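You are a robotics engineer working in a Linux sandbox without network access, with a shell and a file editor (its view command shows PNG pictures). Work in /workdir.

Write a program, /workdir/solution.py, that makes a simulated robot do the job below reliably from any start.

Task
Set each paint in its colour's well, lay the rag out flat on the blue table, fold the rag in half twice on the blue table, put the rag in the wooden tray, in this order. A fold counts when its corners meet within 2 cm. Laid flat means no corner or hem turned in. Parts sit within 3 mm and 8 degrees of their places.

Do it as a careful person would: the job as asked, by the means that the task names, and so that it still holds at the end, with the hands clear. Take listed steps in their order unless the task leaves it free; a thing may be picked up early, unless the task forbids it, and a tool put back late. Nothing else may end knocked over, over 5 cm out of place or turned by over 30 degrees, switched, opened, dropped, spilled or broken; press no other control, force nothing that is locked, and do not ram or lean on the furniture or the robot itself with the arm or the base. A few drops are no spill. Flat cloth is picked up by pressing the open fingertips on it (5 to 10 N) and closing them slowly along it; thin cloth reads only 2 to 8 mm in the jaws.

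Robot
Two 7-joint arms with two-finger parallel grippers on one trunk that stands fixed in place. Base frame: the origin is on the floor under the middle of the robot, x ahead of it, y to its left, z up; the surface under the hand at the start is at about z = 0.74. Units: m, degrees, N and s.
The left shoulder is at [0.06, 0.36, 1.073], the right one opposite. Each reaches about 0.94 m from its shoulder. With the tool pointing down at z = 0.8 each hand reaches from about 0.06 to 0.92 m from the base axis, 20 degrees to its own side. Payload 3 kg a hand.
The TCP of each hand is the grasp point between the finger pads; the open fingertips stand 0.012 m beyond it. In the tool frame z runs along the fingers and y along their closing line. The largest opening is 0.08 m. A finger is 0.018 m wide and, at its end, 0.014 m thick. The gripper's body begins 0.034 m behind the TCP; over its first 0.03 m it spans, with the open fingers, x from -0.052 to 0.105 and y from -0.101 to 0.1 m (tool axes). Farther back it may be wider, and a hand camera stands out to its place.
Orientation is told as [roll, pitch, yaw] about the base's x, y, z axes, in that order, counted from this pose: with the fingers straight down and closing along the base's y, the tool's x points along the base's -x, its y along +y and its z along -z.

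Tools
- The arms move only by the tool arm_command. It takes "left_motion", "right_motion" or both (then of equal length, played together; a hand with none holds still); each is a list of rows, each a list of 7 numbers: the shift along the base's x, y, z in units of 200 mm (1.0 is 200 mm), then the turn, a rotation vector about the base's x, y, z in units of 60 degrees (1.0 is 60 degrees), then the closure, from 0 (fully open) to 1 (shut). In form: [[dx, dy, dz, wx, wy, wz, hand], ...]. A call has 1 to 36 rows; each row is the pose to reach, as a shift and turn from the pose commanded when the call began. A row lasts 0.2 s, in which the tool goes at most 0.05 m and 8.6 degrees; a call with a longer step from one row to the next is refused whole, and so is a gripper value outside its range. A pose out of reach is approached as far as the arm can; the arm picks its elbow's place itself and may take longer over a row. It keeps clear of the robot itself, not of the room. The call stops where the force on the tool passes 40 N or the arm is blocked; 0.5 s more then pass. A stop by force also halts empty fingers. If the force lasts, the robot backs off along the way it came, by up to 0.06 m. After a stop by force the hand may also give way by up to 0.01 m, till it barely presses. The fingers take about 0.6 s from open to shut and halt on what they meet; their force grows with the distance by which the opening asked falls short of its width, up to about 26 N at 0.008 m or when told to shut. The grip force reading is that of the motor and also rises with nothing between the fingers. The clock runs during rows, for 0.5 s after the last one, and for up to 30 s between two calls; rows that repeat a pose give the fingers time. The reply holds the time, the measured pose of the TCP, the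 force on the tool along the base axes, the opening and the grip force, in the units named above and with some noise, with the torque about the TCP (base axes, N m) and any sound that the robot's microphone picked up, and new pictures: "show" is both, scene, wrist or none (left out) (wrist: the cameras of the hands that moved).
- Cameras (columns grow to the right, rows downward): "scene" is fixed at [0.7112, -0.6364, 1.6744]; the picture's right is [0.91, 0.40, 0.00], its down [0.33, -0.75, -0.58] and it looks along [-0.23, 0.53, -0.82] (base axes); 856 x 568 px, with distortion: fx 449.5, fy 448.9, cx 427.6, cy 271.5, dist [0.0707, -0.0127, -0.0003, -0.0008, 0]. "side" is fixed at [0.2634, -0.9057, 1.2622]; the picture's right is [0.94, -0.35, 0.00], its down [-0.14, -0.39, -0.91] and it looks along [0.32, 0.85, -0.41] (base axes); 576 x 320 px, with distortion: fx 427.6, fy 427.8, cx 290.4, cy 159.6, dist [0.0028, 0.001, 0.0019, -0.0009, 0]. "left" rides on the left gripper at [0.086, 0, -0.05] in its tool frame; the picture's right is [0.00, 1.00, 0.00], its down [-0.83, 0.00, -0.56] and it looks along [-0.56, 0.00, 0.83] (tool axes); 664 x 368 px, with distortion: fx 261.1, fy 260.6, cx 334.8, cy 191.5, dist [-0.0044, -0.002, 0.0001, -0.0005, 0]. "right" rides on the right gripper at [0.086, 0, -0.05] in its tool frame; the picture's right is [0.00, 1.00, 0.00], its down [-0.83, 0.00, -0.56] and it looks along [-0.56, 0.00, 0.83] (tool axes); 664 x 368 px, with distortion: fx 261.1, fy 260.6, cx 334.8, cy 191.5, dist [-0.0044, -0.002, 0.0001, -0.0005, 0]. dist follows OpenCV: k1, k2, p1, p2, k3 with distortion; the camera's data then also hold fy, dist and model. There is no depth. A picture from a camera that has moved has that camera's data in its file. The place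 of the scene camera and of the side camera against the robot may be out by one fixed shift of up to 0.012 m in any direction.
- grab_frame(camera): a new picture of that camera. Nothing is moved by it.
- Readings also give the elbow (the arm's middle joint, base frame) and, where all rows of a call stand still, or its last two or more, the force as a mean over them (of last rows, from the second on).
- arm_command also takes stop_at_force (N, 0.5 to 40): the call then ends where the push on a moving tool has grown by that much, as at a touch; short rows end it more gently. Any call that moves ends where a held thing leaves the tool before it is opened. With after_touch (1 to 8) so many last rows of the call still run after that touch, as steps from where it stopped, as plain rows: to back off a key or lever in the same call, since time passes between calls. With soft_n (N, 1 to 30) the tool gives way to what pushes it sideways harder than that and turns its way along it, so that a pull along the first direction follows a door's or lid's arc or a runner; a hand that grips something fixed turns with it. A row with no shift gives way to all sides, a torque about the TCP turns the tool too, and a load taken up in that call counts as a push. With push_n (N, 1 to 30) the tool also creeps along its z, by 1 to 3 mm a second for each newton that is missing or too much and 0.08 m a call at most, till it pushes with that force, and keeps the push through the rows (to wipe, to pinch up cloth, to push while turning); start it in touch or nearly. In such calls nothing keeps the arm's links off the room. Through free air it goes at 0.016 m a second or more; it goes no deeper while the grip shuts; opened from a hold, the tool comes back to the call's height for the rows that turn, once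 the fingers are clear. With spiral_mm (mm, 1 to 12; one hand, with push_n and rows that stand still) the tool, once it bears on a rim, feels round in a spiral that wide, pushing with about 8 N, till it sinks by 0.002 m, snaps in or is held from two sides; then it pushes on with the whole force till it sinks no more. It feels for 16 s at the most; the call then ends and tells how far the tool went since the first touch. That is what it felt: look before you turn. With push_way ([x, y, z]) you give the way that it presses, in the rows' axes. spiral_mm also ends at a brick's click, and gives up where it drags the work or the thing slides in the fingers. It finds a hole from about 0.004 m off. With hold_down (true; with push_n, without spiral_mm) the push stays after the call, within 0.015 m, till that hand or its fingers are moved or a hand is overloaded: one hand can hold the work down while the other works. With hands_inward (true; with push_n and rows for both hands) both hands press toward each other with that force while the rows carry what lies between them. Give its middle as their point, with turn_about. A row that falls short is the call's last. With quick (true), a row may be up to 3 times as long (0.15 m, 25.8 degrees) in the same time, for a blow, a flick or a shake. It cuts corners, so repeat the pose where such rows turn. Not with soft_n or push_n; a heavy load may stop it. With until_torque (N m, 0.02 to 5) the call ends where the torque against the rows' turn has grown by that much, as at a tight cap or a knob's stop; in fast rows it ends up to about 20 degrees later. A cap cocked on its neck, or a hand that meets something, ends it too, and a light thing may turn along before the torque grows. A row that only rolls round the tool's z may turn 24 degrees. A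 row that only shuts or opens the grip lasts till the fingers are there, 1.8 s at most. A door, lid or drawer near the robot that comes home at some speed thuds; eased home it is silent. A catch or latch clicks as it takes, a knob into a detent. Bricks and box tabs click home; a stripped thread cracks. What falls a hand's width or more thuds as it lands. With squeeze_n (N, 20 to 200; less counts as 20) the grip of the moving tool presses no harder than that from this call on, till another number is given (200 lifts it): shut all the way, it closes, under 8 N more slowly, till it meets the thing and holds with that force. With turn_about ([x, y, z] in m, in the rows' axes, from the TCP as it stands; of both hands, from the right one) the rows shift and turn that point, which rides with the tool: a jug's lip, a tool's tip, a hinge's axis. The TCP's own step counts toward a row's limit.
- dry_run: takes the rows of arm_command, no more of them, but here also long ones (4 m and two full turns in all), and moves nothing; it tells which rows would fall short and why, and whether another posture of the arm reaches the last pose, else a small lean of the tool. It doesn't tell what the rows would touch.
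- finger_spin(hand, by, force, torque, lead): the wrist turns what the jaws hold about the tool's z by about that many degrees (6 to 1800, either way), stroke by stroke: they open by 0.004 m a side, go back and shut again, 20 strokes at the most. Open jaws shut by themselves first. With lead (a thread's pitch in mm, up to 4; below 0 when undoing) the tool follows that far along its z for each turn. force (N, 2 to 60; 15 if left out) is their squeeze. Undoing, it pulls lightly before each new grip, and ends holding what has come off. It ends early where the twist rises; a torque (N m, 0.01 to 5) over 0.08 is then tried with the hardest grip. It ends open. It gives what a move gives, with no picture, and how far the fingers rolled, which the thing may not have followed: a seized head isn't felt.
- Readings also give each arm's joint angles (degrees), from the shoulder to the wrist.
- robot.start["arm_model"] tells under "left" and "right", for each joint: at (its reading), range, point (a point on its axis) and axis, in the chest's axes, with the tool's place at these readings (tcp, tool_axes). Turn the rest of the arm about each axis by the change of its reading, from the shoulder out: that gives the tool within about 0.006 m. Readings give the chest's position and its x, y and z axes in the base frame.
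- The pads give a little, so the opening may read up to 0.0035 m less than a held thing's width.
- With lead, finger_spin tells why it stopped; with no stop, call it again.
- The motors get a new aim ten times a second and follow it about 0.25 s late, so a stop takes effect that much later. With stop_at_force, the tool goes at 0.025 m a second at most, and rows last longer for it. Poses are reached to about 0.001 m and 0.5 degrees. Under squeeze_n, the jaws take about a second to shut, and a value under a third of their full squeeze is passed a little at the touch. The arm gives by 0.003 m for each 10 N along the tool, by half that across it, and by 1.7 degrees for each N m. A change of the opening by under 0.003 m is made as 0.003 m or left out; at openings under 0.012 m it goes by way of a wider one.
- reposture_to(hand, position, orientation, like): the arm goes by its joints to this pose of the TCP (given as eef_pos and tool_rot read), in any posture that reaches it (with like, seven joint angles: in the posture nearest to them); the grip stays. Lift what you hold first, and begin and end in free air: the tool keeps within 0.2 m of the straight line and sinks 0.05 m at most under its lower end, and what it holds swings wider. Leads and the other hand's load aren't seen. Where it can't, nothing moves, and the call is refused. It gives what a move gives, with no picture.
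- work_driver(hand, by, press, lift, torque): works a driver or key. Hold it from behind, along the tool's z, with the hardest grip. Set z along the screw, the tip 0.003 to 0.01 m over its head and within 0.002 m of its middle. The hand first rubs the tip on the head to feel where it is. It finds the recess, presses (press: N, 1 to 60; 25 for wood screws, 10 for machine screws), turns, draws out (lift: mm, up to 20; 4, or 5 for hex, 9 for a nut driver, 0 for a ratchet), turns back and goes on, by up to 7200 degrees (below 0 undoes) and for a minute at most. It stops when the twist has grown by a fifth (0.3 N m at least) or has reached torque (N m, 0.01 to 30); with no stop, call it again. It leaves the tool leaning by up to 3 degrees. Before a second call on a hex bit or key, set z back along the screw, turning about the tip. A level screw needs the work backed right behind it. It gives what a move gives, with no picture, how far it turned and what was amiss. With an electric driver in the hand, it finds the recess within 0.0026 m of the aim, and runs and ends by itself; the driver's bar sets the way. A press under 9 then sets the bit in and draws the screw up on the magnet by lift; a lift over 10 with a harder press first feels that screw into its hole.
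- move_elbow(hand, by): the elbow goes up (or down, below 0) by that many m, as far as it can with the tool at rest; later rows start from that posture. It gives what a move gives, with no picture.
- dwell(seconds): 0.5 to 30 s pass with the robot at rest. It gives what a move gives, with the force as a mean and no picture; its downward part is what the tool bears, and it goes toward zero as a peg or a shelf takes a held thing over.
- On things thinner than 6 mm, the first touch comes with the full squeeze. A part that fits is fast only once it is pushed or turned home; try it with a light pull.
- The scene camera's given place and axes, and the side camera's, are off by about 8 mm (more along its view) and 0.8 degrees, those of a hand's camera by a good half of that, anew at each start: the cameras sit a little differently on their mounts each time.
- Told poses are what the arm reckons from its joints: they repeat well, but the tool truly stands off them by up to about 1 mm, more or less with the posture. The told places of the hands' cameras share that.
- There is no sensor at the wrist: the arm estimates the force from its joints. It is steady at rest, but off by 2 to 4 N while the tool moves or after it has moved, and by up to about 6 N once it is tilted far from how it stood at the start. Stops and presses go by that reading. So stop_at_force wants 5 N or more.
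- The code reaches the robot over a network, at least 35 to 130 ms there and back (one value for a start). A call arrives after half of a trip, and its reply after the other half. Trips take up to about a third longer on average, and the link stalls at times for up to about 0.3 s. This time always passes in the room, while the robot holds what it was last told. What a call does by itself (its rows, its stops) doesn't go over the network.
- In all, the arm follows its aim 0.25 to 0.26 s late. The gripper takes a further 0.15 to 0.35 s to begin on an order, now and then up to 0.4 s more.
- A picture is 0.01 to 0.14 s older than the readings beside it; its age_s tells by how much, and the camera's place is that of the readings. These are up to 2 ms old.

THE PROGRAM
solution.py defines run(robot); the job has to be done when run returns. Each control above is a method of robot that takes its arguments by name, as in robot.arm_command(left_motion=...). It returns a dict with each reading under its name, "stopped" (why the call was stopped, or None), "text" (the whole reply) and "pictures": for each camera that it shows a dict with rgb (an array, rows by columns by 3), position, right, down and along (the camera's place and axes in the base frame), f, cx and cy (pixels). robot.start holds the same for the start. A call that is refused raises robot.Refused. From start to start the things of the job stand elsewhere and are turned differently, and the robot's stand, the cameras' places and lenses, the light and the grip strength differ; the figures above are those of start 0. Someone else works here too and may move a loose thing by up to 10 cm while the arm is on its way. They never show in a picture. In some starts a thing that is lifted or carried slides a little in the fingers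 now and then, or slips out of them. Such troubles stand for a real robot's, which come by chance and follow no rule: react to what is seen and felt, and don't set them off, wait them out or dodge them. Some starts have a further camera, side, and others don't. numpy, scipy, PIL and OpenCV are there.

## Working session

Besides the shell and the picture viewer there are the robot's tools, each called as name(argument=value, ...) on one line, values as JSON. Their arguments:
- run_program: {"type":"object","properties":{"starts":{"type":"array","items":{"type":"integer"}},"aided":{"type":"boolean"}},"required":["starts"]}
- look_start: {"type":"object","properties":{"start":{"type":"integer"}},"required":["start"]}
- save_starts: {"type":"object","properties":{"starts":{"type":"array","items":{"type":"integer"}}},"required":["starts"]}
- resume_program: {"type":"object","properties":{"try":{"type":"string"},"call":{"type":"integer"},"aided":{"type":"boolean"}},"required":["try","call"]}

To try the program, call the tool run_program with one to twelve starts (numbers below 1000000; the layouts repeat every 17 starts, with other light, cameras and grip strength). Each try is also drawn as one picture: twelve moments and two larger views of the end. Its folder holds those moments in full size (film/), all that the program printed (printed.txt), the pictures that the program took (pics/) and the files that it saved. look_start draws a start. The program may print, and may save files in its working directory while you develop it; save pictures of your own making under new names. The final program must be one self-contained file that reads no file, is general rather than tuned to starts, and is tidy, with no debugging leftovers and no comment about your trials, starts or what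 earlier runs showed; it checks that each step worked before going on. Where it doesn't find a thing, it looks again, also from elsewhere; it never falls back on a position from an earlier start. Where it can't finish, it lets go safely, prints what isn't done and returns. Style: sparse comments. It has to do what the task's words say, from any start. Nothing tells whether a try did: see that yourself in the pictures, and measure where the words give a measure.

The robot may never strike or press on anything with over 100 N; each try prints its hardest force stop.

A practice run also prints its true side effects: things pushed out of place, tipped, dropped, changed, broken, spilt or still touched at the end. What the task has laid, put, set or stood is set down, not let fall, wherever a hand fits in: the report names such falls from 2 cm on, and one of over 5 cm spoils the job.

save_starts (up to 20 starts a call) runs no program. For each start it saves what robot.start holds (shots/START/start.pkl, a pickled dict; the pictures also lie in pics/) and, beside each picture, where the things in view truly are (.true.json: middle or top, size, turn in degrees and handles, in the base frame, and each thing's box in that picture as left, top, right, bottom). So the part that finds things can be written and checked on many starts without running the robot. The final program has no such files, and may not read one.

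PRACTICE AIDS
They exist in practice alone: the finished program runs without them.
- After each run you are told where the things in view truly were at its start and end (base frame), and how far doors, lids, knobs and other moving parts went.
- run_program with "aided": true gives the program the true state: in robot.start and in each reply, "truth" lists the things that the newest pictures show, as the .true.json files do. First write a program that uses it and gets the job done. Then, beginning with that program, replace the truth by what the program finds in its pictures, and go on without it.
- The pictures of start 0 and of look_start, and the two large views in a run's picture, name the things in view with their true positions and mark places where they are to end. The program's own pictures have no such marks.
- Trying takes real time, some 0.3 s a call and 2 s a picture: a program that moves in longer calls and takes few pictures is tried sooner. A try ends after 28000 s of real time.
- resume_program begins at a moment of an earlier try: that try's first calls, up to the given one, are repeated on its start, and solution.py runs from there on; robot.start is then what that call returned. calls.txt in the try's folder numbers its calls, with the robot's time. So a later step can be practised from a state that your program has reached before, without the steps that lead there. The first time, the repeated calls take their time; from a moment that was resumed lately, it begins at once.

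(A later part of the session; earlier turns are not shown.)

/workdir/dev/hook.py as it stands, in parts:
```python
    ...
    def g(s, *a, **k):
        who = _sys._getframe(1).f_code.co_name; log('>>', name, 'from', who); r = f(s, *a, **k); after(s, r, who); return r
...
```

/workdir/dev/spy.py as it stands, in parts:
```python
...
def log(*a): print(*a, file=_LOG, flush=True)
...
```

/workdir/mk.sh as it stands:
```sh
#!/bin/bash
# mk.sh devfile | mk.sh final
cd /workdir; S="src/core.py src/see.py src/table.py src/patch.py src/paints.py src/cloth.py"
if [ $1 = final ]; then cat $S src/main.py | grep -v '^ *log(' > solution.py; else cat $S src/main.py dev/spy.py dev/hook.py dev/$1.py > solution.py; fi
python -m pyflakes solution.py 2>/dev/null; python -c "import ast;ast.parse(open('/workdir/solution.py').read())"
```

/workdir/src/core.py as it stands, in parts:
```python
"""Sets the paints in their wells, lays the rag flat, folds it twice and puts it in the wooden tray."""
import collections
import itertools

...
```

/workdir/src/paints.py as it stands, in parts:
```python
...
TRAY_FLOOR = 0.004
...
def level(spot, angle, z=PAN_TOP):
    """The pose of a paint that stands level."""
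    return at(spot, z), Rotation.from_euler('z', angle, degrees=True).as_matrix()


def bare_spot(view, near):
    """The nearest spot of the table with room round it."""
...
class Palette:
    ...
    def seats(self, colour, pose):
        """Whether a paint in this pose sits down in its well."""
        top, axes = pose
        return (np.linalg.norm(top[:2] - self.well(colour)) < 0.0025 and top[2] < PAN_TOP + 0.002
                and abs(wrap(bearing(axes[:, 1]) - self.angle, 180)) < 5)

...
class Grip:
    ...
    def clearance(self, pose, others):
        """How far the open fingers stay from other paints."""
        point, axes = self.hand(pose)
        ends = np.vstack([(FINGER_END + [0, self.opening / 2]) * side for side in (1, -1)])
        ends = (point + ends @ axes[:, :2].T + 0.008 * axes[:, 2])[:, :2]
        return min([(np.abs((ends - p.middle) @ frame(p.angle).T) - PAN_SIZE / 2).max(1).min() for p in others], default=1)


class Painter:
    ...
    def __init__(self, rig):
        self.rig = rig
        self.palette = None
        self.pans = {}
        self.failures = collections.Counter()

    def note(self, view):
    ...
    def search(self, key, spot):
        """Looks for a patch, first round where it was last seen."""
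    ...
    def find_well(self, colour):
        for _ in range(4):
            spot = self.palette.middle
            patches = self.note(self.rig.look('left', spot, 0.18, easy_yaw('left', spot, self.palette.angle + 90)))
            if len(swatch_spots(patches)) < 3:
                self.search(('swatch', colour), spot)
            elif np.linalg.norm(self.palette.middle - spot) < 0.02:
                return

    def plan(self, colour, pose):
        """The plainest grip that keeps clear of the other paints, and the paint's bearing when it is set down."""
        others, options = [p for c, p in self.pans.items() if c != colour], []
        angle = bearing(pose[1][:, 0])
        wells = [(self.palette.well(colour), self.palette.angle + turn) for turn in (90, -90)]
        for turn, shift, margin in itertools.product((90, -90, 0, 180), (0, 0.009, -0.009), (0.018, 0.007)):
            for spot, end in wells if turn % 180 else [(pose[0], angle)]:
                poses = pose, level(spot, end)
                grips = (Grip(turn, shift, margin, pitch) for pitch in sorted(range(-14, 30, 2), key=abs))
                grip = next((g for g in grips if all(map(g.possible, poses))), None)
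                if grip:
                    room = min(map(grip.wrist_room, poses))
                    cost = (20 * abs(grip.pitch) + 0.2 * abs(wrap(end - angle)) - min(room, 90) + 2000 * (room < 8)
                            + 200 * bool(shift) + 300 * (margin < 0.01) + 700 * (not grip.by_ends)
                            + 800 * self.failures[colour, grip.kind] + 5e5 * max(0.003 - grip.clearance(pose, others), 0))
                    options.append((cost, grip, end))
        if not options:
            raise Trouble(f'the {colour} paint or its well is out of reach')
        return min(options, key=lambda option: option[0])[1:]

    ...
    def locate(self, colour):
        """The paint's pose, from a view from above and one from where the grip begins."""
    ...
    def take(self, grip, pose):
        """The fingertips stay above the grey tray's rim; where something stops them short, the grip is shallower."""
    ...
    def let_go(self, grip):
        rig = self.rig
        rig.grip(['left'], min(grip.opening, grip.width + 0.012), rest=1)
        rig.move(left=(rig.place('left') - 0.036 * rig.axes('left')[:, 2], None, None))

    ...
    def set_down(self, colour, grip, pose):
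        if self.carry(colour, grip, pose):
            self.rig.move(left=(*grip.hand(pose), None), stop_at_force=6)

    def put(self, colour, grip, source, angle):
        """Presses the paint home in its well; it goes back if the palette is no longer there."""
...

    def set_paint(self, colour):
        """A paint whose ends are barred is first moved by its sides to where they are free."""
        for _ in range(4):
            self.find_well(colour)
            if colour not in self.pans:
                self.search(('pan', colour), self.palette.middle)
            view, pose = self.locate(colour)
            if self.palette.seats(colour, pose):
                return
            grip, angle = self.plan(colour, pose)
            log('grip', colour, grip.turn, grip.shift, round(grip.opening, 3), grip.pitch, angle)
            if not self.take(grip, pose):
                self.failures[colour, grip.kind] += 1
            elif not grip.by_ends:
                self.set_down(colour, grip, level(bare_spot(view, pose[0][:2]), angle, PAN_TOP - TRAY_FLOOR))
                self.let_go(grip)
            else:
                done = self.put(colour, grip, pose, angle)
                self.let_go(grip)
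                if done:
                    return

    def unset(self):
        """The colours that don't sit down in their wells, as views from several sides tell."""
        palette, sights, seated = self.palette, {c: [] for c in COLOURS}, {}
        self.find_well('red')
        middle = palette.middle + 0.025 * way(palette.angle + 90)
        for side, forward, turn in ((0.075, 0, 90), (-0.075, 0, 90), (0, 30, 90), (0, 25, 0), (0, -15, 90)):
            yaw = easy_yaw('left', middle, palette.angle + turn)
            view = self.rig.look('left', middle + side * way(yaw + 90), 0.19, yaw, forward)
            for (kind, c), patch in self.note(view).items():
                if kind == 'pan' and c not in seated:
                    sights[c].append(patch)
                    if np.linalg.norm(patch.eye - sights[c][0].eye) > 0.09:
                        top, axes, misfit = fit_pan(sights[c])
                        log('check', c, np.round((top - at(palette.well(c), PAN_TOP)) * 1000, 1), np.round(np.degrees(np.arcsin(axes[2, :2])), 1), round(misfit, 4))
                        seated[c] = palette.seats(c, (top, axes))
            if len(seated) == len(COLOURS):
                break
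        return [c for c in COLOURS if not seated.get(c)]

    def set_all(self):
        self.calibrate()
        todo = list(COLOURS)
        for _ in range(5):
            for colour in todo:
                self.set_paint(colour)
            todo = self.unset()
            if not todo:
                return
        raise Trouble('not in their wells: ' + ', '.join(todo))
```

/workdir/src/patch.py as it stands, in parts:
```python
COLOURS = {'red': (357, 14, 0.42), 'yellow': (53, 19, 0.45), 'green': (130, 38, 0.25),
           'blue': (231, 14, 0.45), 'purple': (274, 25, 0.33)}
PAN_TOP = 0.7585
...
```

```bash
cd /workdir && grep -E '^(calib|pan|grip|over|touch|seat|check|DROP|TRUE|TROUBLE|N )|STOP' runs/075_start263/log.txt | sed 's/STOP stopped in row . (left hand): the force.*/STOP touch/; s/STOP.*left the tool.*/STOP slip/' | cut -c1-120 | head -130
```

```text
calib [ 0.0022 -0.0003 -0.0119  0.0011 -0.003  -0.0061] 0.00017737781192904705
pan red [0.4504 0.3239 0.7586] [-0.2218  0.4246] 178.52931705266354 0.0002014207760792632
TRUE [0.45, 0.324, 0.751] 0
grip red 90 0 0.062 0 -186.325923463273
DROP red 0.37
pan red [0.5182 0.3748 0.7573] [-6.5207 -0.5927] 172.71635729669495 0.00015073941386945379
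TRUE [0.519, 0.375, 0.75] 7
grip red 180 0 0.046 0 172.71635729669495
pan red [0.5498 0.5526 0.7544] [-0.1585  0.307 ] 171.89682603395457 0.00015475637143778632
TRUE [0.55, 0.553, 0.747] 0
grip red 90 0 0.062 0 -186.3261992266453
    STOP slip
pan red [0.5801 0.4783 0.7647] [-0.1939 -0.6965] 175.0685816195499 0.00015963291177517673
TRUE [0.58, 0.479, 0.757] 0
grip red 90 0 0.062 0 -186.30444645049113
over [0.0005 0.0007]
    STOP touch
touch [0.0003 0.0003 0.0101]
seat [0.0006 0.0003 0.0053]
seat [-0.      0.0003  0.0047]
pan yellow [0.4608 0.4163 0.7587] [-0.2266  0.5552] 173.53949433092902 0.00017899247853152454
TRUE [0.461, 0.417, 0.751] 0
grip yellow 90 0 0.062 0 -186.5249731733046
DROP yellow 0.16
pan yellow [0.4801 0.4263 0.7625] [-10.5469   0.4186] 172.87903129021325 0.00017121562927064412
TRUE [0.481, 0.426, 0.755] 10
grip yellow 90 0 0.062 0 -186.62950357179142
over [0.0003]
    STOP touch
touch [ 0.0003 -0.      0.0008]
pan green [0.4556 0.37   0.7582] [-0.4373  0.7215] 168.54389392510433 0.00016767277494992962
TRUE [0.456, 0.37, 0.751] 0
grip green 90 0 0.062 0 -186.5448023668141
DROP green 0.12
pan green [0.4816 0.3564 0.7639] [-14.1257  -0.2079] 169.73283096870566 0.00017353987675003215
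TRUE [0.483, 0.356, 0.757] 14
grip green 90 0 0.062 0 -186.58923982629003
    STOP slip
pan green [0.5381 0.3299 0.7598] [0.2922 0.1066] 168.60788133960517 0.00016902828492415547
TRUE [0.538, 0.33, 0.752] 0
grip green 90 0 0.062 0 -186.60206551659178
over [0.0003 0.0004]
    STOP touch
touch [0.0002 0.0004 0.0053]
seat [0.0003 0.0001 0.001 ]
pan blue [0.4661 0.4624 0.7579] [-0.7591  5.1016] 178.81822696885658 0.00022161607167695251
TRUE [0.466, 0.463, 0.751] 0
grip blue 90 0 0.062 0 -186.6517915226871
DROP blue 0.61
pan blue [0.5384 0.3947 0.7595] [-12.6472   2.6112] 177.04864563664708 0.0002062458254721455
TRUE [0.54, 0.395, 0.752] 12
grip blue 90 0 0.062 0 -186.61482954884974
    STOP touch
pan blue [0.5382 0.3946 0.7594] [-12.786    2.0906] 177.1138843019422 0.0001790457034099349
TRUE [0.54, 0.395, 0.752] 12
grip blue 90 0.009 0.062 0 -186.6412154645646
    STOP touch
pan blue [0.5384 0.3946 0.7593] [-12.1416   2.0771] 176.69599384939679 0.00019332678758399104
TRUE [0.54, 0.395, 0.752] 12
grip blue 90 -0.009 0.062 0 -186.627229948845
    STOP touch
pan purple [0.4799 0.5076 0.7586] [-0.0297  0.0522] 168.1070399171923 0.00016211135360927605
TRUE [0.48, 0.508, 0.751] 0
grip purple 90 0 0.062 0 -186.63572307917747
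DROP purple 0.36
pan purple [0.5431 0.4381 0.7545] [-0.297 -0.939] 63.723302070739656 0.0002192876565819225
TRUE [0.543, 0.439, 0.747] 0
grip purple -90 -0.009 0.062 0 -13.73933552539404
over [0.0002 0.0001]
    STOP touch
touch [-0.0003  0.0003  0.0046]
seat [0.0003 0.0002 0.0008]
check red [-0.4  0.4 -0.1] [ 0.1 -0.6] 0.0002
check yellow [-0.5  0.5 -0.1] [-0.1 -0.2] 0.0001
check green [-0.8 -0.2  0. ] [-0.2 -0. ] 0.0002
check blue [-59.1  51.4  -2.3] [-7.1  2.2] 0.0002
check purple [-0.1 -0.1 -0. ] [ 0.1 -0.7] 0.0002
pan blue [0.5453 0.3974 0.7577] [-7.5638  3.6528] -179.28316276533099 0.00021171979236060925
TRUE [0.546, 0.398, 0.751] 7
grip blue 90 0 0.051 0 -193.81108223909183
    STOP touch
pan blue [0.5452 0.3974 0.7578] [-7.994   1.6817] -179.6532566436603 0.0001883192564734808
TRUE [0.546, 0.398, 0.751] 7
grip blue 90 0.009 0.051 0 -193.82173752311832
    STOP touch
pan blue [0.5455 0.3975 0.7577] [-7.7064  3.2006] -179.47444754163666 0.00020432517645159684
TRUE [0.546, 0.398, 0.751] 7
grip blue 90 -0.009 0.051 0 -193.8092889908536
    STOP touch
pan blue [0.5456 0.3974 0.7576] [-6.7635  2.0595] -179.68120713160874 0.00015773452125303157
TRUE [0.546, 0.398, 0.751] 7
grip blue 180 0 0.046 0 -179.68120713160874
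check red [-0.5  0.3  0.1] [ 0.1 -0.4] 0.0001
check yellow [-0.6  0.5  0.2] [ 0.  -0.4] 0.0002
check green [-0.8 -0.   0.4] [-0.1  1.9] 0.0001
check blue [-39.6 203.2  -5. ] [-0.9 -3.6] 0.0002
check purple [-0.1 -0.   0.3] [ 0.1 -1. ] 0.0002
pan blue [0.5708 0.5574 0.7851] [-57.1803   3.4522] -5.785170956739601 0.0026404571202303414
pan blue [0.6343 0.5307 0.7546] [-0.0616 -0.4188] -179.72804230259442 0.00018566058026854755
TRUE [0.634, 0.531, 0.747] 0
grip blue 180 0 0.046 0 -179.72804230259442
    STOP touch
pan blue [0.5663 0.559  0.7548] [1.3812 0.7506] 179.46985707722862 0.00013548685144936065
TRUE [0.566, 0.56, 0.747] 0
grip blue 180 0 0.046 0 179.46985707722862
    STOP touch
pan blue [0.566  0.6266 0.7547] [-0.8206 -0.1203] 179.56075673211677 0.0001405371114522115
TRUE [0.566, 0.627, 0.747] 0
grip blue 180 0 0.046 0 179.56075673211677
pan blue [0.5662 0.5586 0.755 ] [0.6131 0.2224] 179.6096309349755 0.00014881923965523575
TRUE [0.566, 0.559, 0.747] 0
grip blue 180 0 0.046 0 179.6096309349755
    STOP touch
check red [-0.6  0.3  0.2] [ 0. -0.] 0.0002
check yellow [-0.7  0.3  0.2] [ 0.1 -0. ] 0.0002
check green [-1.1 -0.   0.1] [-0.3 -0.3] 0.0002
check purple [-0.2 -0.   0.1] [-0.  -0.2] 0.0002
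pan blue [0.5664 0.6259 0.7551] [-1.4201  0.2575] 179.67130843499743 0.00015033019077882685
TRUE [0.566, 0.626, 0.747] 0
grip blue 180 0 0.046 0 179.67130843499743
    STOP touch
pan blue [0.5756 0.6929 0.755 ] [0.3712 0.5872] -179.97322379237906 0.0001553885762441157
TRUE [0.575, 0.693, 0.747] 0
grip blue 180 0 0.046 0 -179.97322379237906
    STOP touch
pan blue [0.5758 0.6252 0.755 ] [-1.4078 -0.5022] -179.85067629134414 9.546487601752965e-05
TRUE [0.576, 0.626, 0.747] 0
grip blue 180 0 0.046 0 -179.85067629134414
pan blue [0.5756 0.6912 0.7553] [-1.4601 -0.0442] -179.7930932113392 0.000132034245227309
TRUE [0.576, 0.692, 0.747] 0
```

```bash
cd /workdir && for s in 260 268; do echo == $s; grep -E '^(grip|over|touch|seat|DROP|TRUE|TROUBLE|N )|STOP' runs/075_start$s/log.txt | sed 's/STOP stopped in row . (left hand): the force.*/STOP touch/; s/STOP.*left the tool.*/STOP slip/' | cut -c1-60 | tr '\n' ';' | sed 's/TRUE/\nTRUE/g'; done
```

```text
== 260

TRUE [0.519, 0.432, 0.751] 0;grip red 90 0 0.062 0 190.46829326157558;DROP red 0.93;
TRUE [0.66, 0.4, 0.757] 0;grip red 90 0 0.062 0 190.52224512620595;over [0.0007 0.0006];    STOP touch;touch [0.0004 0.0005 0.0051];seat [0.0005 0.0001 0.0012];
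TRUE [0.531, 0.524, 0.751] 0;grip yellow 90 0 0.062 0 190.52929054990332;DROP yellow 0.71;
TRUE [0.626, 0.413, 0.75] 7;grip yellow 90 0 0.062 0 190.58600947807537;over [0.0004 0.0004];    STOP touch;touch [-0.      0.0009  0.0009];
TRUE [0.525, 0.478, 0.751] 0;grip green 90 0 0.062 0 190.5493890409414;DROP green 0.72;
TRUE [0.59, 0.502, 0.753] 16;grip green 90 0 0.062 0 190.5399827721097;    STOP touch;
TRUE [0.59, 0.502, 0.753] 16;grip green 90 0.009 0.062 0 190.73806820939694;    STOP touch;
TRUE [0.59, 0.502, 0.753] 16;grip green 90 -0.009 0.062 0 190.75016697230637;    STOP touch;
TRUE [0.537, 0.57, 0.751] 0;grip blue 90 0 0.062 0 190.79405304121383;DROP blue 0.13;
TRUE [0.552, 0.559, 0.755] 10;grip blue 90 0 0.062 0 190.8108673414132;over [0.0005 0.0004];    STOP touch;touch [-0.0006 -0.0002  0.0017];
TRUE [0.544, 0.616, 0.751] 0;grip purple 90 0 0.062 0 190.77896185163297;DROP purple 0.56;
TRUE [0.61, 0.533, 0.753] 14;grip purple 90 -0.009 0.062 0 190.78163020715454;    STOP touch;
TRUE [0.61, 0.533, 0.753] 14;grip purple 90 -0.009 0.051 0 190.8266314539306;    STOP touch;
TRUE [0.61, 0.533, 0.753] 14;grip purple 90 -0.009 0.062 0 190.82057874509428;    STOP touch;
TRUE [0.597, 0.499, 0.753] 15;grip green 90 0 0.051 0 190.83323894198696;    STOP touch;
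TRUE [0.597, 0.499, 0.753] 15;grip green 90 0.009 0.051 0 190.5683410551818;over [0.0005];    STOP touch;touch [-0.0001 -0.      0.0014];
TRUE [0.61, 0.533, 0.753] 14;grip purple 180 0 0.046 0 -165.41117182952948;    STOP touch;
TRUE [0.639, 0.603, 0.747] 0;grip purple 90 0 0.062 0 190.5467141966443;over [0.0005 0.0004];    STOP touch;touch [0.0003 0.0003 0.0044];seat [0.0007 0.0005 0.0007];N time 396.2 283 615;== 268

TRUE [0.491, 0.33, 0.751] 0;grip red 90 0 0.062 0 178.28339160241904;DROP red 0.96;
TRUE [0.596, 0.278, 0.757] 0;grip red 90 0 0.062 0 178.26359023934498;over [0.0004 0.0006];    STOP touch;touch [0.0005 0.0001 0.0054];seat [ 0.0001 -0.0003  0.0011];
TRUE [0.469, 0.42, 0.751] 0;grip yellow 90 0 0.062 0 178.2233387783932;DROP yellow 0.55;
TRUE [0.549, 0.318, 0.754] 19;grip yellow 90 0 0.062 0 178.2253016616114;    STOP touch;
TRUE [0.549, 0.318, 0.754] 19;grip yellow 90 0.009 0.062 0 178.26258008464754;    STOP touch;
TRUE [0.549, 0.318, 0.754] 19;grip yellow 90 -0.009 0.062 0 178.22641525992896;    STOP touch;
TRUE [0.48, 0.375, 0.751] 0;grip green 90 0 0.062 0 178.2755804320534;DROP green 0.92;
TRUE [0.608, 0.395, 0.757] 10;grip green 90 0 0.062 0 178.24804176966373;over [0.0004];    STOP touch;touch [ 0.0002 -0.      0.005 ];seat [ 0.0002 -0.      0.0011];
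TRUE [0.458, 0.466, 0.751] 0;grip blue 90 0 0.062 0 178.2022201205342;DROP blue 0.61;
TRUE [0.555, 0.396, 0.747] 0;grip blue 180 0 0.046 0 -175.17296233358582;
TRUE [0.554, 0.463, 0.747] 0;grip blue 90 0 0.062 0 178.18676231646407;over [0.0003 0.0003];    STOP touch;touch [-0.0004  0.0008  0.0018];
TRUE [0.448, 0.511, 0.751] 0;grip purple 90 0 0.062 0 178.18672097166862;DROP purple 0.88;
TRUE [0.593, 0.325, 0.763] 19;grip purple 0 0.009 0.046 0 -161.3850191870713;    STOP touch;
TRUE [0.548, 0.48, 0.747] 0;grip purple 90 0 0.062 0 178.1618127171675;over [0.0004 0.0004];    STOP touch;touch [0.0001 0.0004 0.0012];
TRUE [0.549, 0.318, 0.754] 19;grip yellow 180 0 0.046 0 -168.81424063831614;    STOP touch;
TRUE [0.522, 0.248, 0.747] 0;grip yellow 90 0 0.051 0 177.98817210971117;over [0.0003 0.0001];    STOP touch;touch [-0.0001 -0.0001  0.0008];N time 371.3 269 558;
```

```bash
cd /workdir && python - <<'E'
p='src/paints.py'; s=open(p).read()
s=s.replace("        self.failures = collections.Counter()\n","        self.failed = {c: [] for c in COLOURS}\n")
s=s.replace("""                            + 800 * self.failures[colour, grip.kind] + 5e5 * max(0.003 - grip.clearance(pose, others), 0))
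""","""                            + sum(600 * (g.by_ends == grip.by_ends) + 400 * (g.kind == grip.kind) for g in self.failed[colour])
                            + 5e5 * max(0.003 - grip.clearance(pose, others), 0))
""")
a=s.index("    def set_paint("); b=s.index("    def unset(")
s=s[:a]+'''    def set_paint(self, colour):
        """A paint whose ends are barred is first moved by its sides to where they are free."""
        for _ in range(7):
            self.find_well(colour)
            if colour not in self.pans:
                self.search(('pan', colour), self.palette.middle)
            view, pose = self.locate(colour)
            if self.palette.seats(colour, pose):
                return
            grip, angle = self.plan(colour, pose)
            log('grip', colour, grip.turn, grip.shift, round(grip.opening, 3), grip.pitch, angle)
            if not self.take(grip, pose):
                self.failed[colour].append(grip)
                continue
            self.failed[colour].clear()
            done = grip.by_ends and self.put(colour, grip, pose, angle)
            if not grip.by_ends:
                self.set_down(colour, grip, level(bare_spot(view, pose[0][:2]), angle, PAN_TOP - TRAY_FLOOR))
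            self.let_go(grip)
            if done:
                return

'''+s[b:]
s=s.replace("""        for _ in range(5):
            for colour in todo:""","""        for _ in range(4):
            for colour in todo:""")
open(p,'w').write(s)
p='src/core.py'; s=open(p).read()
s=s.replace("import collections\n","")
open(p,'w').write(s)
E
grep -n collections src/*.py; sed -i 's/^_rng = /import collections\n_rng = /' dev/s3.py; ./mk.sh s3
```

```text
(no output)
```

run_program(starts=[263,268,271,272,273,274,275,276,277,279,280,281], aided=true)

```text
start 263: the program ran to its end; ended at 294 s after 193 calls; force stops 0; side effects: none; picture: runs/076_start263/film.png
truly, at the start (base frame, m): enamel palette middle [0.585, 0.395, 0.745], turned -96.0 degrees; paint pan middle [0.461, 0.417, 0.751], turned -96.0 degrees; paint pan middle [0.45, 0.324, 0.751], turned -91.0 degrees; paint pan middle [0.471, 0.509, 0.751], turned -101.0 degrees; paint pan middle [0.466, 0.463, 0.751], turned -91.0 degrees; paint pan middle [0.456, 0.37, 0.751], turned -101.0 degrees; rag middle [0.567, 0.145, 0.752], its own corners [[0.426, 0.244, 0.741], [0.43, 0.07, 0.744], [0.705, 0.035, 0.769], [0.703, 0.236, 0.741]], 55% lying open; blue table top [0.695, 0.14, 0.74], turned 90.0 degrees; cloth tray top [0.582, -0.078, 0.745], turned -81.0 degrees; wooden tray middle [0.582, -0.078, 0.755], turned -81.0 degrees; grey paint tray middle [0.461, 0.417, 0.745], turned -96.0 degrees
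truly, at the end (base frame, m): enamel palette middle [0.586, 0.394, 0.745], turned -96.0 degrees; paint pan middle [0.605, 0.478, 0.752], turned -97.0 degrees; paint pan middle [0.6, 0.435, 0.752], turned -97.0 degrees; paint pan middle [0.595, 0.393, 0.752], turned -96.0 degrees; paint pan middle [0.591, 0.351, 0.752], turned -97.0 degrees; paint pan middle [0.586, 0.308, 0.752], turned -97.0 degrees; rag middle [0.567, 0.145, 0.752], its own corners [[0.426, 0.244, 0.741], [0.43, 0.07, 0.744], [0.705, 0.035, 0.769], [0.703, 0.236, 0.741]], 55% lying open; blue table top [0.695, 0.14, 0.74], turned 90.0 degrees; cloth tray top [0.582, -0.078, 0.745], turned -81.0 degrees; grey paint tray middle [0.461, 0.417, 0.745], turned -96.0 degrees; wooden tray middle [0.582, -0.078, 0.755], turned -81.0 degrees
Not done: lay the rag flat, fold the rag twice, put the rag in the wooden tray

start 268: the program ran to its end; ended at 819 s after 531 calls; force stops 0; side effects: none; picture: runs/076_start268/film.png
truly, at the start (base frame, m): enamel palette middle [0.621, 0.31, 0.745], turned 88.0 degrees; paint pan middle [0.469, 0.42, 0.751], turned -76.0 degrees; paint pan middle [0.491, 0.33, 0.751], turned -71.0 degrees; paint pan middle [0.448, 0.511, 0.751], turned -81.0 degrees; paint pan middle [0.458, 0.466, 0.751], turned -71.0 degrees; paint pan middle [0.48, 0.375, 0.751], turned -81.0 degrees; rag middle [0.567, 0.094, 0.75], its own corners [[0.426, 0.194, 0.741], [0.429, 0.02, 0.744], [0.714, -0.027, 0.741], [0.704, 0.185, 0.741]], 59% lying open; blue table top [0.695, 0.09, 0.74], turned 90.0 degrees; cloth tray top [0.642, -0.185, 0.745], turned -96.0 degrees; wooden tray middle [0.642, -0.185, 0.755], turned -96.0 degrees; grey paint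 tray middle [0.469, 0.42, 0.745], turned -76.0 degrees
truly, at the end (base frame, m): enamel palette middle [0.623, 0.31, 0.745], turned 87.0 degrees; paint pan middle [0.609, 0.225, 0.752], turned -93.0 degrees; paint pan middle [0.611, 0.268, 0.752], turned -93.0 degrees; paint pan middle [0.635, 0.311, 0.757], turned -90.0 degrees; paint pan middle [0.626, 0.354, 0.756], turned -90.0 degrees; paint pan middle [0.617, 0.397, 0.752], turned -92.0 degrees; rag middle [0.567, 0.094, 0.75], its own corners [[0.426, 0.194, 0.741], [0.429, 0.02, 0.744], [0.714, -0.027, 0.741], [0.704, 0.185, 0.741]], 59% lying open; blue table top [0.695, 0.09, 0.74], turned 90.0 degrees; cloth tray top [0.642, -0.185, 0.745], turned -96.0 degrees; grey paint tray middle [0.56, 0.413, 0.757], turned -78.0 degrees; wooden tray middle [0.642, -0.185, 0.755], turned -96.0 degrees
Stopped: the purple paint wasn't seen clearly
Not done: set the paints in their wells, lay the rag flat, fold the rag twice, put the rag in the wooden tray

start 271: the program ran to its end; ended at 234 s after 146 calls; force stops 0; side effects: none; picture: runs/076_start271/film.png
truly, at the start (base frame, m): enamel palette middle [0.633, 0.579, 0.745], turned -103.0 degrees; paint pan middle [0.482, 0.574, 0.751], turned -86.0 degrees; paint pan middle [0.489, 0.481, 0.751], turned -81.0 degrees; paint pan middle [0.475, 0.666, 0.751], turned -91.0 degrees; paint pan middle [0.479, 0.62, 0.751], turned -81.0 degrees; paint pan middle [0.486, 0.528, 0.751], turned -91.0 degrees; rag middle [0.616, 0.246, 0.754], its own corners [[0.476, 0.337, 0.741], [0.481, 0.172, 0.746], [0.752, 0.115, 0.741], [0.751, 0.337, 0.741]], 57% lying open; blue table top [0.745, 0.24, 0.74], turned 90.0 degrees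; cloth tray top [0.59, 0.034, 0.745], turned -67.0 degrees; wooden tray middle [0.59, 0.034, 0.755], turned -67.0 degrees; grey paint tray middle [0.482, 0.574, 0.745], turned -86.0 degrees
truly, at the end (base frame, m): enamel palette middle [0.633, 0.578, 0.745], turned -103.0 degrees; paint pan middle [0.643, 0.645, 0.762], turned -80.0 degrees; paint pan middle [0.652, 0.618, 0.752], turned -103.0 degrees; paint pan middle [0.475, 0.666, 0.751], turned -91.0 degrees; paint pan middle [0.479, 0.62, 0.751], turned -81.0 degrees; paint pan middle [0.486, 0.528, 0.751], turned -91.0 degrees; rag middle [0.616, 0.246, 0.754], its own corners [[0.476, 0.337, 0.741], [0.481, 0.172, 0.746], [0.752, 0.115, 0.741], [0.751, 0.337, 0.741]], 57% lying open; blue table top [0.745, 0.24, 0.74], turned 90.0 degrees; cloth tray top [0.59, 0.034, 0.745], turned -67.0 degrees; grey paint tray middle [0.482, 0.574, 0.745], turned -86.0 degrees
Stopped: the yellow paint wasn't seen clearly
Not done: set the paints in their wells, lay the rag flat, fold the rag twice, put the rag in the wooden tray

start 272: the program ran to its end; ended at 282 s after 186 calls; force stops 0; side effects: none; picture: runs/076_start272/film.png
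truly, at the start (base frame, m): enamel palette middle [0.623, 0.586, 0.745], turned 150.0 degrees; paint pan middle [0.438, 0.526, 0.751], turned -86.0 degrees; paint pan middle [0.445, 0.433, 0.751], turned -81.0 degrees; paint pan middle [0.431, 0.619, 0.751], turned -91.0 degrees; paint pan middle [0.435, 0.572, 0.751], turned -81.0 degrees; paint pan middle [0.441, 0.48, 0.751], turned -91.0 degrees; rag middle [0.567, 0.194, 0.751], its own corners [[0.426, 0.294, 0.741], [0.43, 0.12, 0.744], [0.711, 0.071, 0.741], [0.704, 0.285, 0.741]], 58% lying open; blue table top [0.695, 0.19, 0.74], turned 90.0 degrees; cloth tray top [0.554, -0.078, 0.745], turned -62.0 degrees; wooden tray middle [0.554, -0.078, 0.755], turned -62.0 degrees; grey paint tray middle [0.438, 0.526, 0.745], turned -86.0 degrees
truly, at the end (base frame, m): enamel palette middle [0.623, 0.587, 0.745], turned 150.0 degrees; paint pan middle [0.693, 0.535, 0.752], turned -30.0 degrees; paint pan middle [0.656, 0.557, 0.752], turned -30.0 degrees; paint pan middle [0.498, 0.623, 0.765], turned -61.0 degrees; paint pan middle [0.581, 0.6, 0.752], turned -30.0 degrees; paint pan middle [0.543, 0.621, 0.752], turned -30.0 degrees; rag middle [0.567, 0.194, 0.751], its own corners [[0.426, 0.294, 0.741], [0.43, 0.12, 0.744], [0.711, 0.071, 0.741], [0.704, 0.285, 0.741]], 58% lying open; blue table top [0.695, 0.19, 0.74], turned 90.0 degrees; cloth tray top [0.554, -0.078, 0.745], turned -62.0 degrees; grey paint tray middle [0.438, 0.526, 0.745], turned -86.0 degrees; wooden tray middle [0.554, -0.078, 0.755], turned -62.0 degrees
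Stopped: the purple pan wasn't found
Not done: set the paints in their wells, lay the rag flat, fold the rag twice, put the rag in the wooden tray

start 273: the program ran to its end; ended at 281 s after 186 calls; force stops 0; side effects: none; picture: runs/076_start273/film.png
truly, at the start (base frame, m): enamel palette middle [0.578, 0.441, 0.745], turned -78.0 degrees; paint pan middle [0.404, 0.49, 0.751], turned -69.0 degrees; paint pan middle [0.437, 0.404, 0.751], turned -64.0 degrees; paint pan middle [0.371, 0.577, 0.751], turned -74.0 degrees; paint pan middle [0.387, 0.534, 0.751], turned -64.0 degrees; paint pan middle [0.421, 0.447, 0.751], turned -74.0 degrees; rag middle [0.517, 0.194, 0.751], its own corners [[0.376, 0.294, 0.741], [0.38, 0.12, 0.744], [0.659, 0.072, 0.741], [0.654, 0.285, 0.741]], 57% lying open; blue table top [0.645, 0.19, 0.74], turned 90.0 degrees; cloth tray top [0.501, -0.035, 0.745], turned -96.0 degrees; wooden tray middle [0.501, -0.035, 0.755], turned -96.0 degrees; grey paint tray middle [0.404, 0.49, 0.745], turned -69.0 degrees
truly, at the end (base frame, m): enamel palette middle [0.575, 0.443, 0.745], turned -78.0 degrees; paint pan middle [0.568, 0.529, 0.752], turned -78.0 degrees; paint pan middle [0.577, 0.487, 0.752], turned -78.0 degrees; paint pan middle [0.585, 0.446, 0.752], turned -78.0 degrees; paint pan middle [0.595, 0.403, 0.752], turned -78.0 degrees; paint pan middle [0.604, 0.361, 0.752], turned -78.0 degrees; rag middle [0.517, 0.194, 0.751], its own corners [[0.376, 0.294, 0.741], [0.38, 0.12, 0.744], [0.659, 0.072, 0.741], [0.654, 0.285, 0.741]], 57% lying open; blue table top [0.645, 0.19, 0.74], turned 90.0 degrees; cloth tray top [0.501, -0.035, 0.745], turned -96.0 degrees; grey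 paint tray middle [0.404, 0.49, 0.745], turned -69.0 degrees
Not done: lay the rag flat, fold the rag twice, put the rag in the wooden tray

start 274: the program ran to its end; ended at 222 s after 148 calls; force stops 1, the hardest at 40 N; side effects: none; picture: runs/076_start274/film.png
truly, at the start (base frame, m): enamel palette middle [0.778, 0.439, 0.745], turned 165.0 degrees; paint pan middle [0.573, 0.366, 0.751], turned -85.0 degrees; paint pan middle [0.582, 0.273, 0.751], turned -80.0 degrees; paint pan middle [0.564, 0.458, 0.751], turned -90.0 degrees; paint pan middle [0.569, 0.412, 0.751], turned -80.0 degrees; paint pan middle [0.577, 0.32, 0.751], turned -90.0 degrees; rag middle [0.717, 0.095, 0.752], its own corners [[0.575, 0.195, 0.741], [0.58, 0.019, 0.744], [0.859, -0.027, 0.741], [0.854, 0.186, 0.741]], 57% lying open; blue table top [0.845, 0.09, 0.74], turned 90.0 degrees; cloth tray top [0.777, -0.135, 0.745], turned -116.0 degrees; grey paint tray middle [0.573, 0.366, 0.745], turned -85.0 degrees; wooden tray middle [0.777, -0.135, 0.755], turned -116.0 degrees
truly, at the end (base frame, m): enamel palette middle [0.778, 0.438, 0.745], turned 166.0 degrees; paint pan middle [0.859, 0.408, 0.752], turned -14.0 degrees; paint pan middle [0.818, 0.418, 0.752], turned -14.0 degrees; paint pan middle [0.564, 0.458, 0.751], turned -90.0 degrees; paint pan middle [0.732, 0.432, 0.762], turned -104.0 degrees; paint pan middle [0.693, 0.449, 0.752], turned -14.0 degrees; rag middle [0.717, 0.095, 0.752], its own corners [[0.575, 0.195, 0.741], [0.58, 0.019, 0.744], [0.859, -0.027, 0.741], [0.854, 0.186, 0.741]], 57% lying open; blue table top [0.845, 0.09, 0.74], turned 90.0 degrees; cloth tray top [0.777, -0.135, 0.745], turned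 -116.0 degrees; grey paint tray middle [0.573, 0.366, 0.745], turned -85.0 degrees
Stopped: the blue pan wasn't found
Not done: set the paints in their wells, lay the rag flat, fold the rag twice, put the rag in the wooden tray

start 275: the program ran to its end; ended at 281 s after 185 calls; force stops 0; side effects: none; picture: runs/076_start275/film.png
truly, at the start (base frame, m): enamel palette middle [0.725, 0.496, 0.745], turned 147.0 degrees; paint pan middle [0.518, 0.484, 0.751], turned -90.0 degrees; paint pan middle [0.518, 0.391, 0.751], turned -85.0 degrees; paint pan middle [0.518, 0.577, 0.751], turned -95.0 degrees; paint pan middle [0.518, 0.531, 0.751], turned -85.0 degrees; paint pan middle [0.518, 0.438, 0.751], turned -95.0 degrees; rag middle [0.667, 0.194, 0.75], its own corners [[0.525, 0.294, 0.741], [0.529, 0.12, 0.744], [0.814, 0.073, 0.741], [0.804, 0.286, 0.741]], 59% lying open; blue table top [0.795, 0.19, 0.74], turned 90.0 degrees; cloth tray top [0.716, -0.063, 0.745], turned -87.0 degrees; grey paint tray middle [0.518, 0.484, 0.745], turned -90.0 degrees; wooden tray middle [0.716, -0.063, 0.755], turned -87.0 degrees
truly, at the end (base frame, m): enamel palette middle [0.725, 0.495, 0.745], turned 148.0 degrees; paint pan middle [0.792, 0.44, 0.752], turned -32.0 degrees; paint pan middle [0.755, 0.464, 0.752], turned -32.0 degrees; paint pan middle [0.719, 0.487, 0.752], turned -32.0 degrees; paint pan middle [0.682, 0.51, 0.752], turned -32.0 degrees; paint pan middle [0.646, 0.533, 0.752], turned -33.0 degrees; rag middle [0.667, 0.194, 0.75], its own corners [[0.525, 0.294, 0.741], [0.529, 0.12, 0.744], [0.814, 0.073, 0.741], [0.804, 0.286, 0.741]], 59% lying open; blue table top [0.795, 0.19, 0.74], turned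 90.0 degrees; cloth tray top [0.716, -0.063, 0.745], turned -87.0 degrees; grey paint tray middle [0.518, 0.484, 0.745], turned -90.0 degrees
Not done: lay the rag flat, fold the rag twice, put the rag in the wooden tray

start 276: the program ran to its end; ended at 335 s after 204 calls; force stops 0; side effects: none; picture: runs/076_start276/film.png
truly, at the start (base frame, m): enamel palette middle [0.721, 0.623, 0.745], turned 96.0 degrees; paint pan middle [0.531, 0.595, 0.751], turned -88.0 degrees; paint pan middle [0.535, 0.502, 0.751], turned -83.0 degrees; paint pan middle [0.527, 0.688, 0.751], turned -93.0 degrees; paint pan middle [0.529, 0.641, 0.751], turned -83.0 degrees; paint pan middle [0.533, 0.548, 0.751], turned -93.0 degrees; rag middle [0.667, 0.294, 0.75], its own corners [[0.526, 0.394, 0.741], [0.529, 0.22, 0.744], [0.814, 0.173, 0.741], [0.804, 0.385, 0.741]], 59% lying open; blue table top [0.795, 0.29, 0.74], turned 90.0 degrees; cloth tray top [0.633, 0.043, 0.745], turned -120.0 degrees; wooden tray middle [0.633, 0.043, 0.755], turned -120.0 degrees; grey paint tray middle [0.531, 0.595, 0.745], turned -88.0 degrees
truly, at the end (base frame, m): enamel palette middle [0.723, 0.622, 0.745], turned 97.0 degrees; paint pan middle [0.725, 0.536, 0.752], turned -83.0 degrees; paint pan middle [0.719, 0.579, 0.752], turned -83.0 degrees; paint pan middle [0.713, 0.62, 0.752], turned -83.0 degrees; paint pan middle [0.708, 0.664, 0.752], turned -83.0 degrees; paint pan middle [0.703, 0.707, 0.752], turned -83.0 degrees; rag middle [0.667, 0.294, 0.75], its own corners [[0.526, 0.394, 0.741], [0.529, 0.22, 0.744], [0.814, 0.173, 0.741], [0.804, 0.385, 0.741]], 59% lying open; blue table top [0.795, 0.29, 0.74], turned 90.0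 degrees; cloth tray top [0.633, 0.043, 0.745], turned -120.0 degrees; grey paint tray middle [0.531, 0.595, 0.745], turned -88.0 degrees
Not done: lay the rag flat, fold the rag twice, put the rag in the wooden tray

start 277: the program ran to its end; ended at 317 s after 217 calls; force stops 0; side effects: none; picture: runs/076_start277/film.png
truly, at the start (base frame, m): enamel palette middle [0.686, 0.438, 0.745], turned 100.0 degrees; paint pan middle [0.531, 0.524, 0.751], turned -98.0 degrees; paint pan middle [0.519, 0.432, 0.751], turned -93.0 degrees; paint pan middle [0.544, 0.616, 0.751], turned -103.0 degrees; paint pan middle [0.537, 0.57, 0.751], turned -93.0 degrees; paint pan middle [0.525, 0.478, 0.751], turned -103.0 degrees; rag middle [0.667, 0.194, 0.75], its own corners [[0.526, 0.294, 0.741], [0.529, 0.12, 0.744], [0.814, 0.073, 0.741], [0.804, 0.285, 0.741]], 59% lying open; blue table top [0.795, 0.19, 0.74], turned 90.0 degrees; cloth tray top [0.665, -0.063, 0.745], turned -94.0 degrees; grey paint tray middle [0.531, 0.524, 0.745], turned -98.0 degrees; wooden tray middle [0.665, -0.063, 0.755], turned -94.0 degrees
truly, at the end (base frame, m): enamel palette middle [0.687, 0.438, 0.745], turned 100.0 degrees; paint pan middle [0.692, 0.352, 0.752], turned -80.0 degrees; paint pan middle [0.684, 0.394, 0.752], turned -80.0 degrees; paint pan middle [0.677, 0.436, 0.752], turned -80.0 degrees; paint pan middle [0.67, 0.478, 0.752], turned -80.0 degrees; paint pan middle [0.662, 0.521, 0.752], turned -80.0 degrees; rag middle [0.667, 0.194, 0.75], its own corners [[0.526, 0.294, 0.741], [0.529, 0.12, 0.744], [0.814, 0.073, 0.741], [0.804, 0.285, 0.741]], 59% lying open; blue table top [0.795, 0.19, 0.74], turned 90.0 degrees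; cloth tray top [0.665, -0.063, 0.745], turned -94.0 degrees; grey paint tray middle [0.531, 0.524, 0.745], turned -98.0 degrees
Not done: lay the rag flat, fold the rag twice, put the rag in the wooden tray

start 279: the program ran to its end; ended at 293 s after 192 calls; force stops 0; side effects: none; picture: runs/076_start279/film.png
truly, at the start (base frame, m): enamel palette middle [0.63, 0.363, 0.745], turned -29.0 degrees; paint pan middle [0.429, 0.368, 0.751], turned -81.0 degrees; paint pan middle [0.444, 0.276, 0.751], turned -76.0 degrees; paint pan middle [0.414, 0.459, 0.751], turned -86.0 degrees; paint pan middle [0.421, 0.414, 0.751], turned -76.0 degrees; paint pan middle [0.437, 0.322, 0.751], turned -86.0 degrees; rag middle [0.567, 0.094, 0.751], its own corners [[0.426, 0.194, 0.741], [0.43, 0.02, 0.744], [0.714, -0.027, 0.741], [0.704, 0.186, 0.741]], 58% lying open; blue table top [0.695, 0.09, 0.74], turned 90.0 degrees; cloth tray top [0.587, -0.157, 0.745], turned -114.0 degrees; wooden tray middle [0.587, -0.157, 0.755], turned -114.0 degrees; grey paint tray middle [0.429, 0.368, 0.745], turned -81.0 degrees
truly, at the end (base frame, m): enamel palette middle [0.63, 0.364, 0.745], turned -29.0 degrees; paint pan middle [0.56, 0.414, 0.752], turned -30.0 degrees; paint pan middle [0.598, 0.393, 0.752], turned -29.0 degrees; paint pan middle [0.499, 0.452, 0.762], turned -56.0 degrees; paint pan middle [0.673, 0.351, 0.752], turned -30.0 degrees; paint pan middle [0.71, 0.33, 0.752], turned -29.0 degrees; rag middle [0.567, 0.094, 0.751], its own corners [[0.426, 0.194, 0.741], [0.43, 0.02, 0.744], [0.714, -0.027, 0.741], [0.704, 0.186, 0.741]], 58% lying open; blue table top [0.695, 0.09, 0.74], turned 90.0 degrees; cloth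 tray top [0.587, -0.157, 0.745], turned -114.0 degrees; grey paint tray middle [0.434, 0.371, 0.745], turned -82.0 degrees; wooden tray middle [0.587, -0.157, 0.755], turned -114.0 degrees
Stopped: the purple pan wasn't found
Not done: set the paints in their wells, lay the rag flat, fold the rag twice, put the rag in the wooden tray

start 280: the program ran to its end; ended at 281 s after 201 calls; force stops 0; side effects: none; picture: runs/076_start280/film.png
truly, at the start (base frame, m): enamel palette middle [0.585, 0.395, 0.745], turned -96.0 degrees; paint pan middle [0.461, 0.416, 0.751], turned -96.0 degrees; paint pan middle [0.451, 0.324, 0.751], turned -91.0 degrees; paint pan middle [0.472, 0.509, 0.751], turned -101.0 degrees; paint pan middle [0.466, 0.463, 0.751], turned -91.0 degrees; paint pan middle [0.456, 0.37, 0.751], turned -101.0 degrees; rag middle [0.567, 0.145, 0.752], its own corners [[0.426, 0.244, 0.741], [0.43, 0.07, 0.744], [0.705, 0.035, 0.769], [0.703, 0.235, 0.741]], 55% lying open; blue table top [0.695, 0.14, 0.74], turned 90.0 degrees; cloth tray top [0.582, -0.079, 0.745], turned -81.0 degrees; grey paint tray middle [0.461, 0.416, 0.745], turned -96.0 degrees; wooden tray middle [0.582, -0.079, 0.755], turned -81.0 degrees
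truly, at the end (base frame, m): enamel palette middle [0.584, 0.395, 0.745], turned -96.0 degrees; paint pan middle [0.604, 0.479, 0.752], turned -96.0 degrees; paint pan middle [0.599, 0.436, 0.752], turned -95.0 degrees; paint pan middle [0.594, 0.394, 0.752], turned -96.0 degrees; paint pan middle [0.59, 0.35, 0.752], turned -96.0 degrees; paint pan middle [0.584, 0.308, 0.752], turned -96.0 degrees; rag middle [0.567, 0.145, 0.752], its own corners [[0.426, 0.244, 0.741], [0.43, 0.07, 0.744], [0.705, 0.035, 0.769], [0.703, 0.235, 0.741]], 55% lying open; blue table top [0.695, 0.14, 0.74], turned 90.0 degrees; cloth tray top [0.582, -0.079, 0.745], turned -81.0 degrees; grey paint tray middle [0.461, 0.416, 0.745], turned -96.0 degrees; wooden tray middle [0.582, -0.079, 0.755], turned -81.0 degrees
Not done: lay the rag flat, fold the rag twice, put the rag in the wooden tray

start 281: the program ran to its end; ended at 312 s after 202 calls; force stops 0; side effects: none; picture: runs/076_start281/film.png
truly, at the start (base frame, m): enamel palette middle [0.653, 0.397, 0.745], turned -96.0 degrees; paint pan middle [0.495, 0.486, 0.751], turned -103.0 degrees; paint pan middle [0.473, 0.396, 0.751], turned -98.0 degrees; paint pan middle [0.516, 0.577, 0.751], turned -108.0 degrees; paint pan middle [0.505, 0.531, 0.751], turned -98.0 degrees; paint pan middle [0.484, 0.441, 0.751], turned -108.0 degrees; rag middle [0.617, 0.144, 0.75], its own corners [[0.476, 0.244, 0.741], [0.479, 0.07, 0.744], [0.764, 0.023, 0.741], [0.754, 0.235, 0.741]], 59% lying open; blue table top [0.745, 0.14, 0.74], turned 90.0 degrees; cloth tray top [0.62, -0.118, 0.745], turned -122.0 degrees; wooden tray middle [0.62, -0.118, 0.755], turned -122.0 degrees; grey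 paint tray middle [0.495, 0.486, 0.745], turned -103.0 degrees
truly, at the end (base frame, m): enamel palette middle [0.653, 0.396, 0.745], turned -96.0 degrees; paint pan middle [0.672, 0.481, 0.752], turned -96.0 degrees; paint pan middle [0.667, 0.438, 0.752], turned -95.0 degrees; paint pan middle [0.663, 0.396, 0.752], turned -95.0 degrees; paint pan middle [0.659, 0.353, 0.752], turned -96.0 degrees; paint pan middle [0.655, 0.31, 0.752], turned -96.0 degrees; rag middle [0.617, 0.144, 0.75], its own corners [[0.476, 0.244, 0.741], [0.479, 0.07, 0.744], [0.764, 0.023, 0.741], [0.754, 0.235, 0.741]], 59% lying open; blue table top [0.745, 0.14, 0.74], turned 90.0 degrees; cloth tray top [0.62, -0.118, 0.745], turned -122.0 degrees; grey paint tray middle [0.495, 0.486, 0.745], turned -104.0 degrees; wooden tray middle [0.62, -0.118, 0.755], turned -122.0 degrees
Not done: lay the rag flat, fold the rag twice, put the rag in the wooden tray
```

```bash
cd /workdir; for d in runs/076_*; do echo $d $(grep -c '^grip' $d/log.txt) grips $(grep -c '^DROP' $d/log.txt) drops $(grep -c 'left the tool' $d/log.txt) slips $(grep -c '^check' $d/log.txt) checks $(grep -E '^(TROUBLE|N time)' $d/log.txt); done
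```

```text
runs/076_start263 11 grips 5 drops 0 slips 5 checks N time 293.9 193 408
runs/076_start268 33 grips 5 drops 0 slips 10 checks TROUBLE the purple paint wasn't seen clearly N time 819.4 531 1079
runs/076_start271 3 grips 2 drops 0 slips 0 checks TROUBLE the yellow paint wasn't seen clearly N time 233.7 146 321
runs/076_start272 9 grips 5 drops 0 slips 0 checks TROUBLE the purple pan wasn't found N time 282.4 186 369
runs/076_start273 10 grips 5 drops 0 slips 5 checks N time 281.2 186 383
runs/076_start274 7 grips 4 drops 1 slips 0 checks TROUBLE the blue pan wasn't found N time 222.3 148 297
runs/076_start275 10 grips 5 drops 0 slips 5 checks N time 281.0 185 369
runs/076_start276 10 grips 5 drops 0 slips 15 checks N time 334.5 204 474
runs/076_start277 12 grips 5 drops 0 slips 5 checks N time 317.0 217 415
runs/076_start279 9 grips 5 drops 0 slips 0 checks TROUBLE the purple pan wasn't found N time 293.3 192 402
runs/076_start280 12 grips 5 drops 0 slips 5 checks N time 280.7 201 374
runs/076_start281 11 grips 5 drops 0 slips 10 checks N time 312.0 202 421
```

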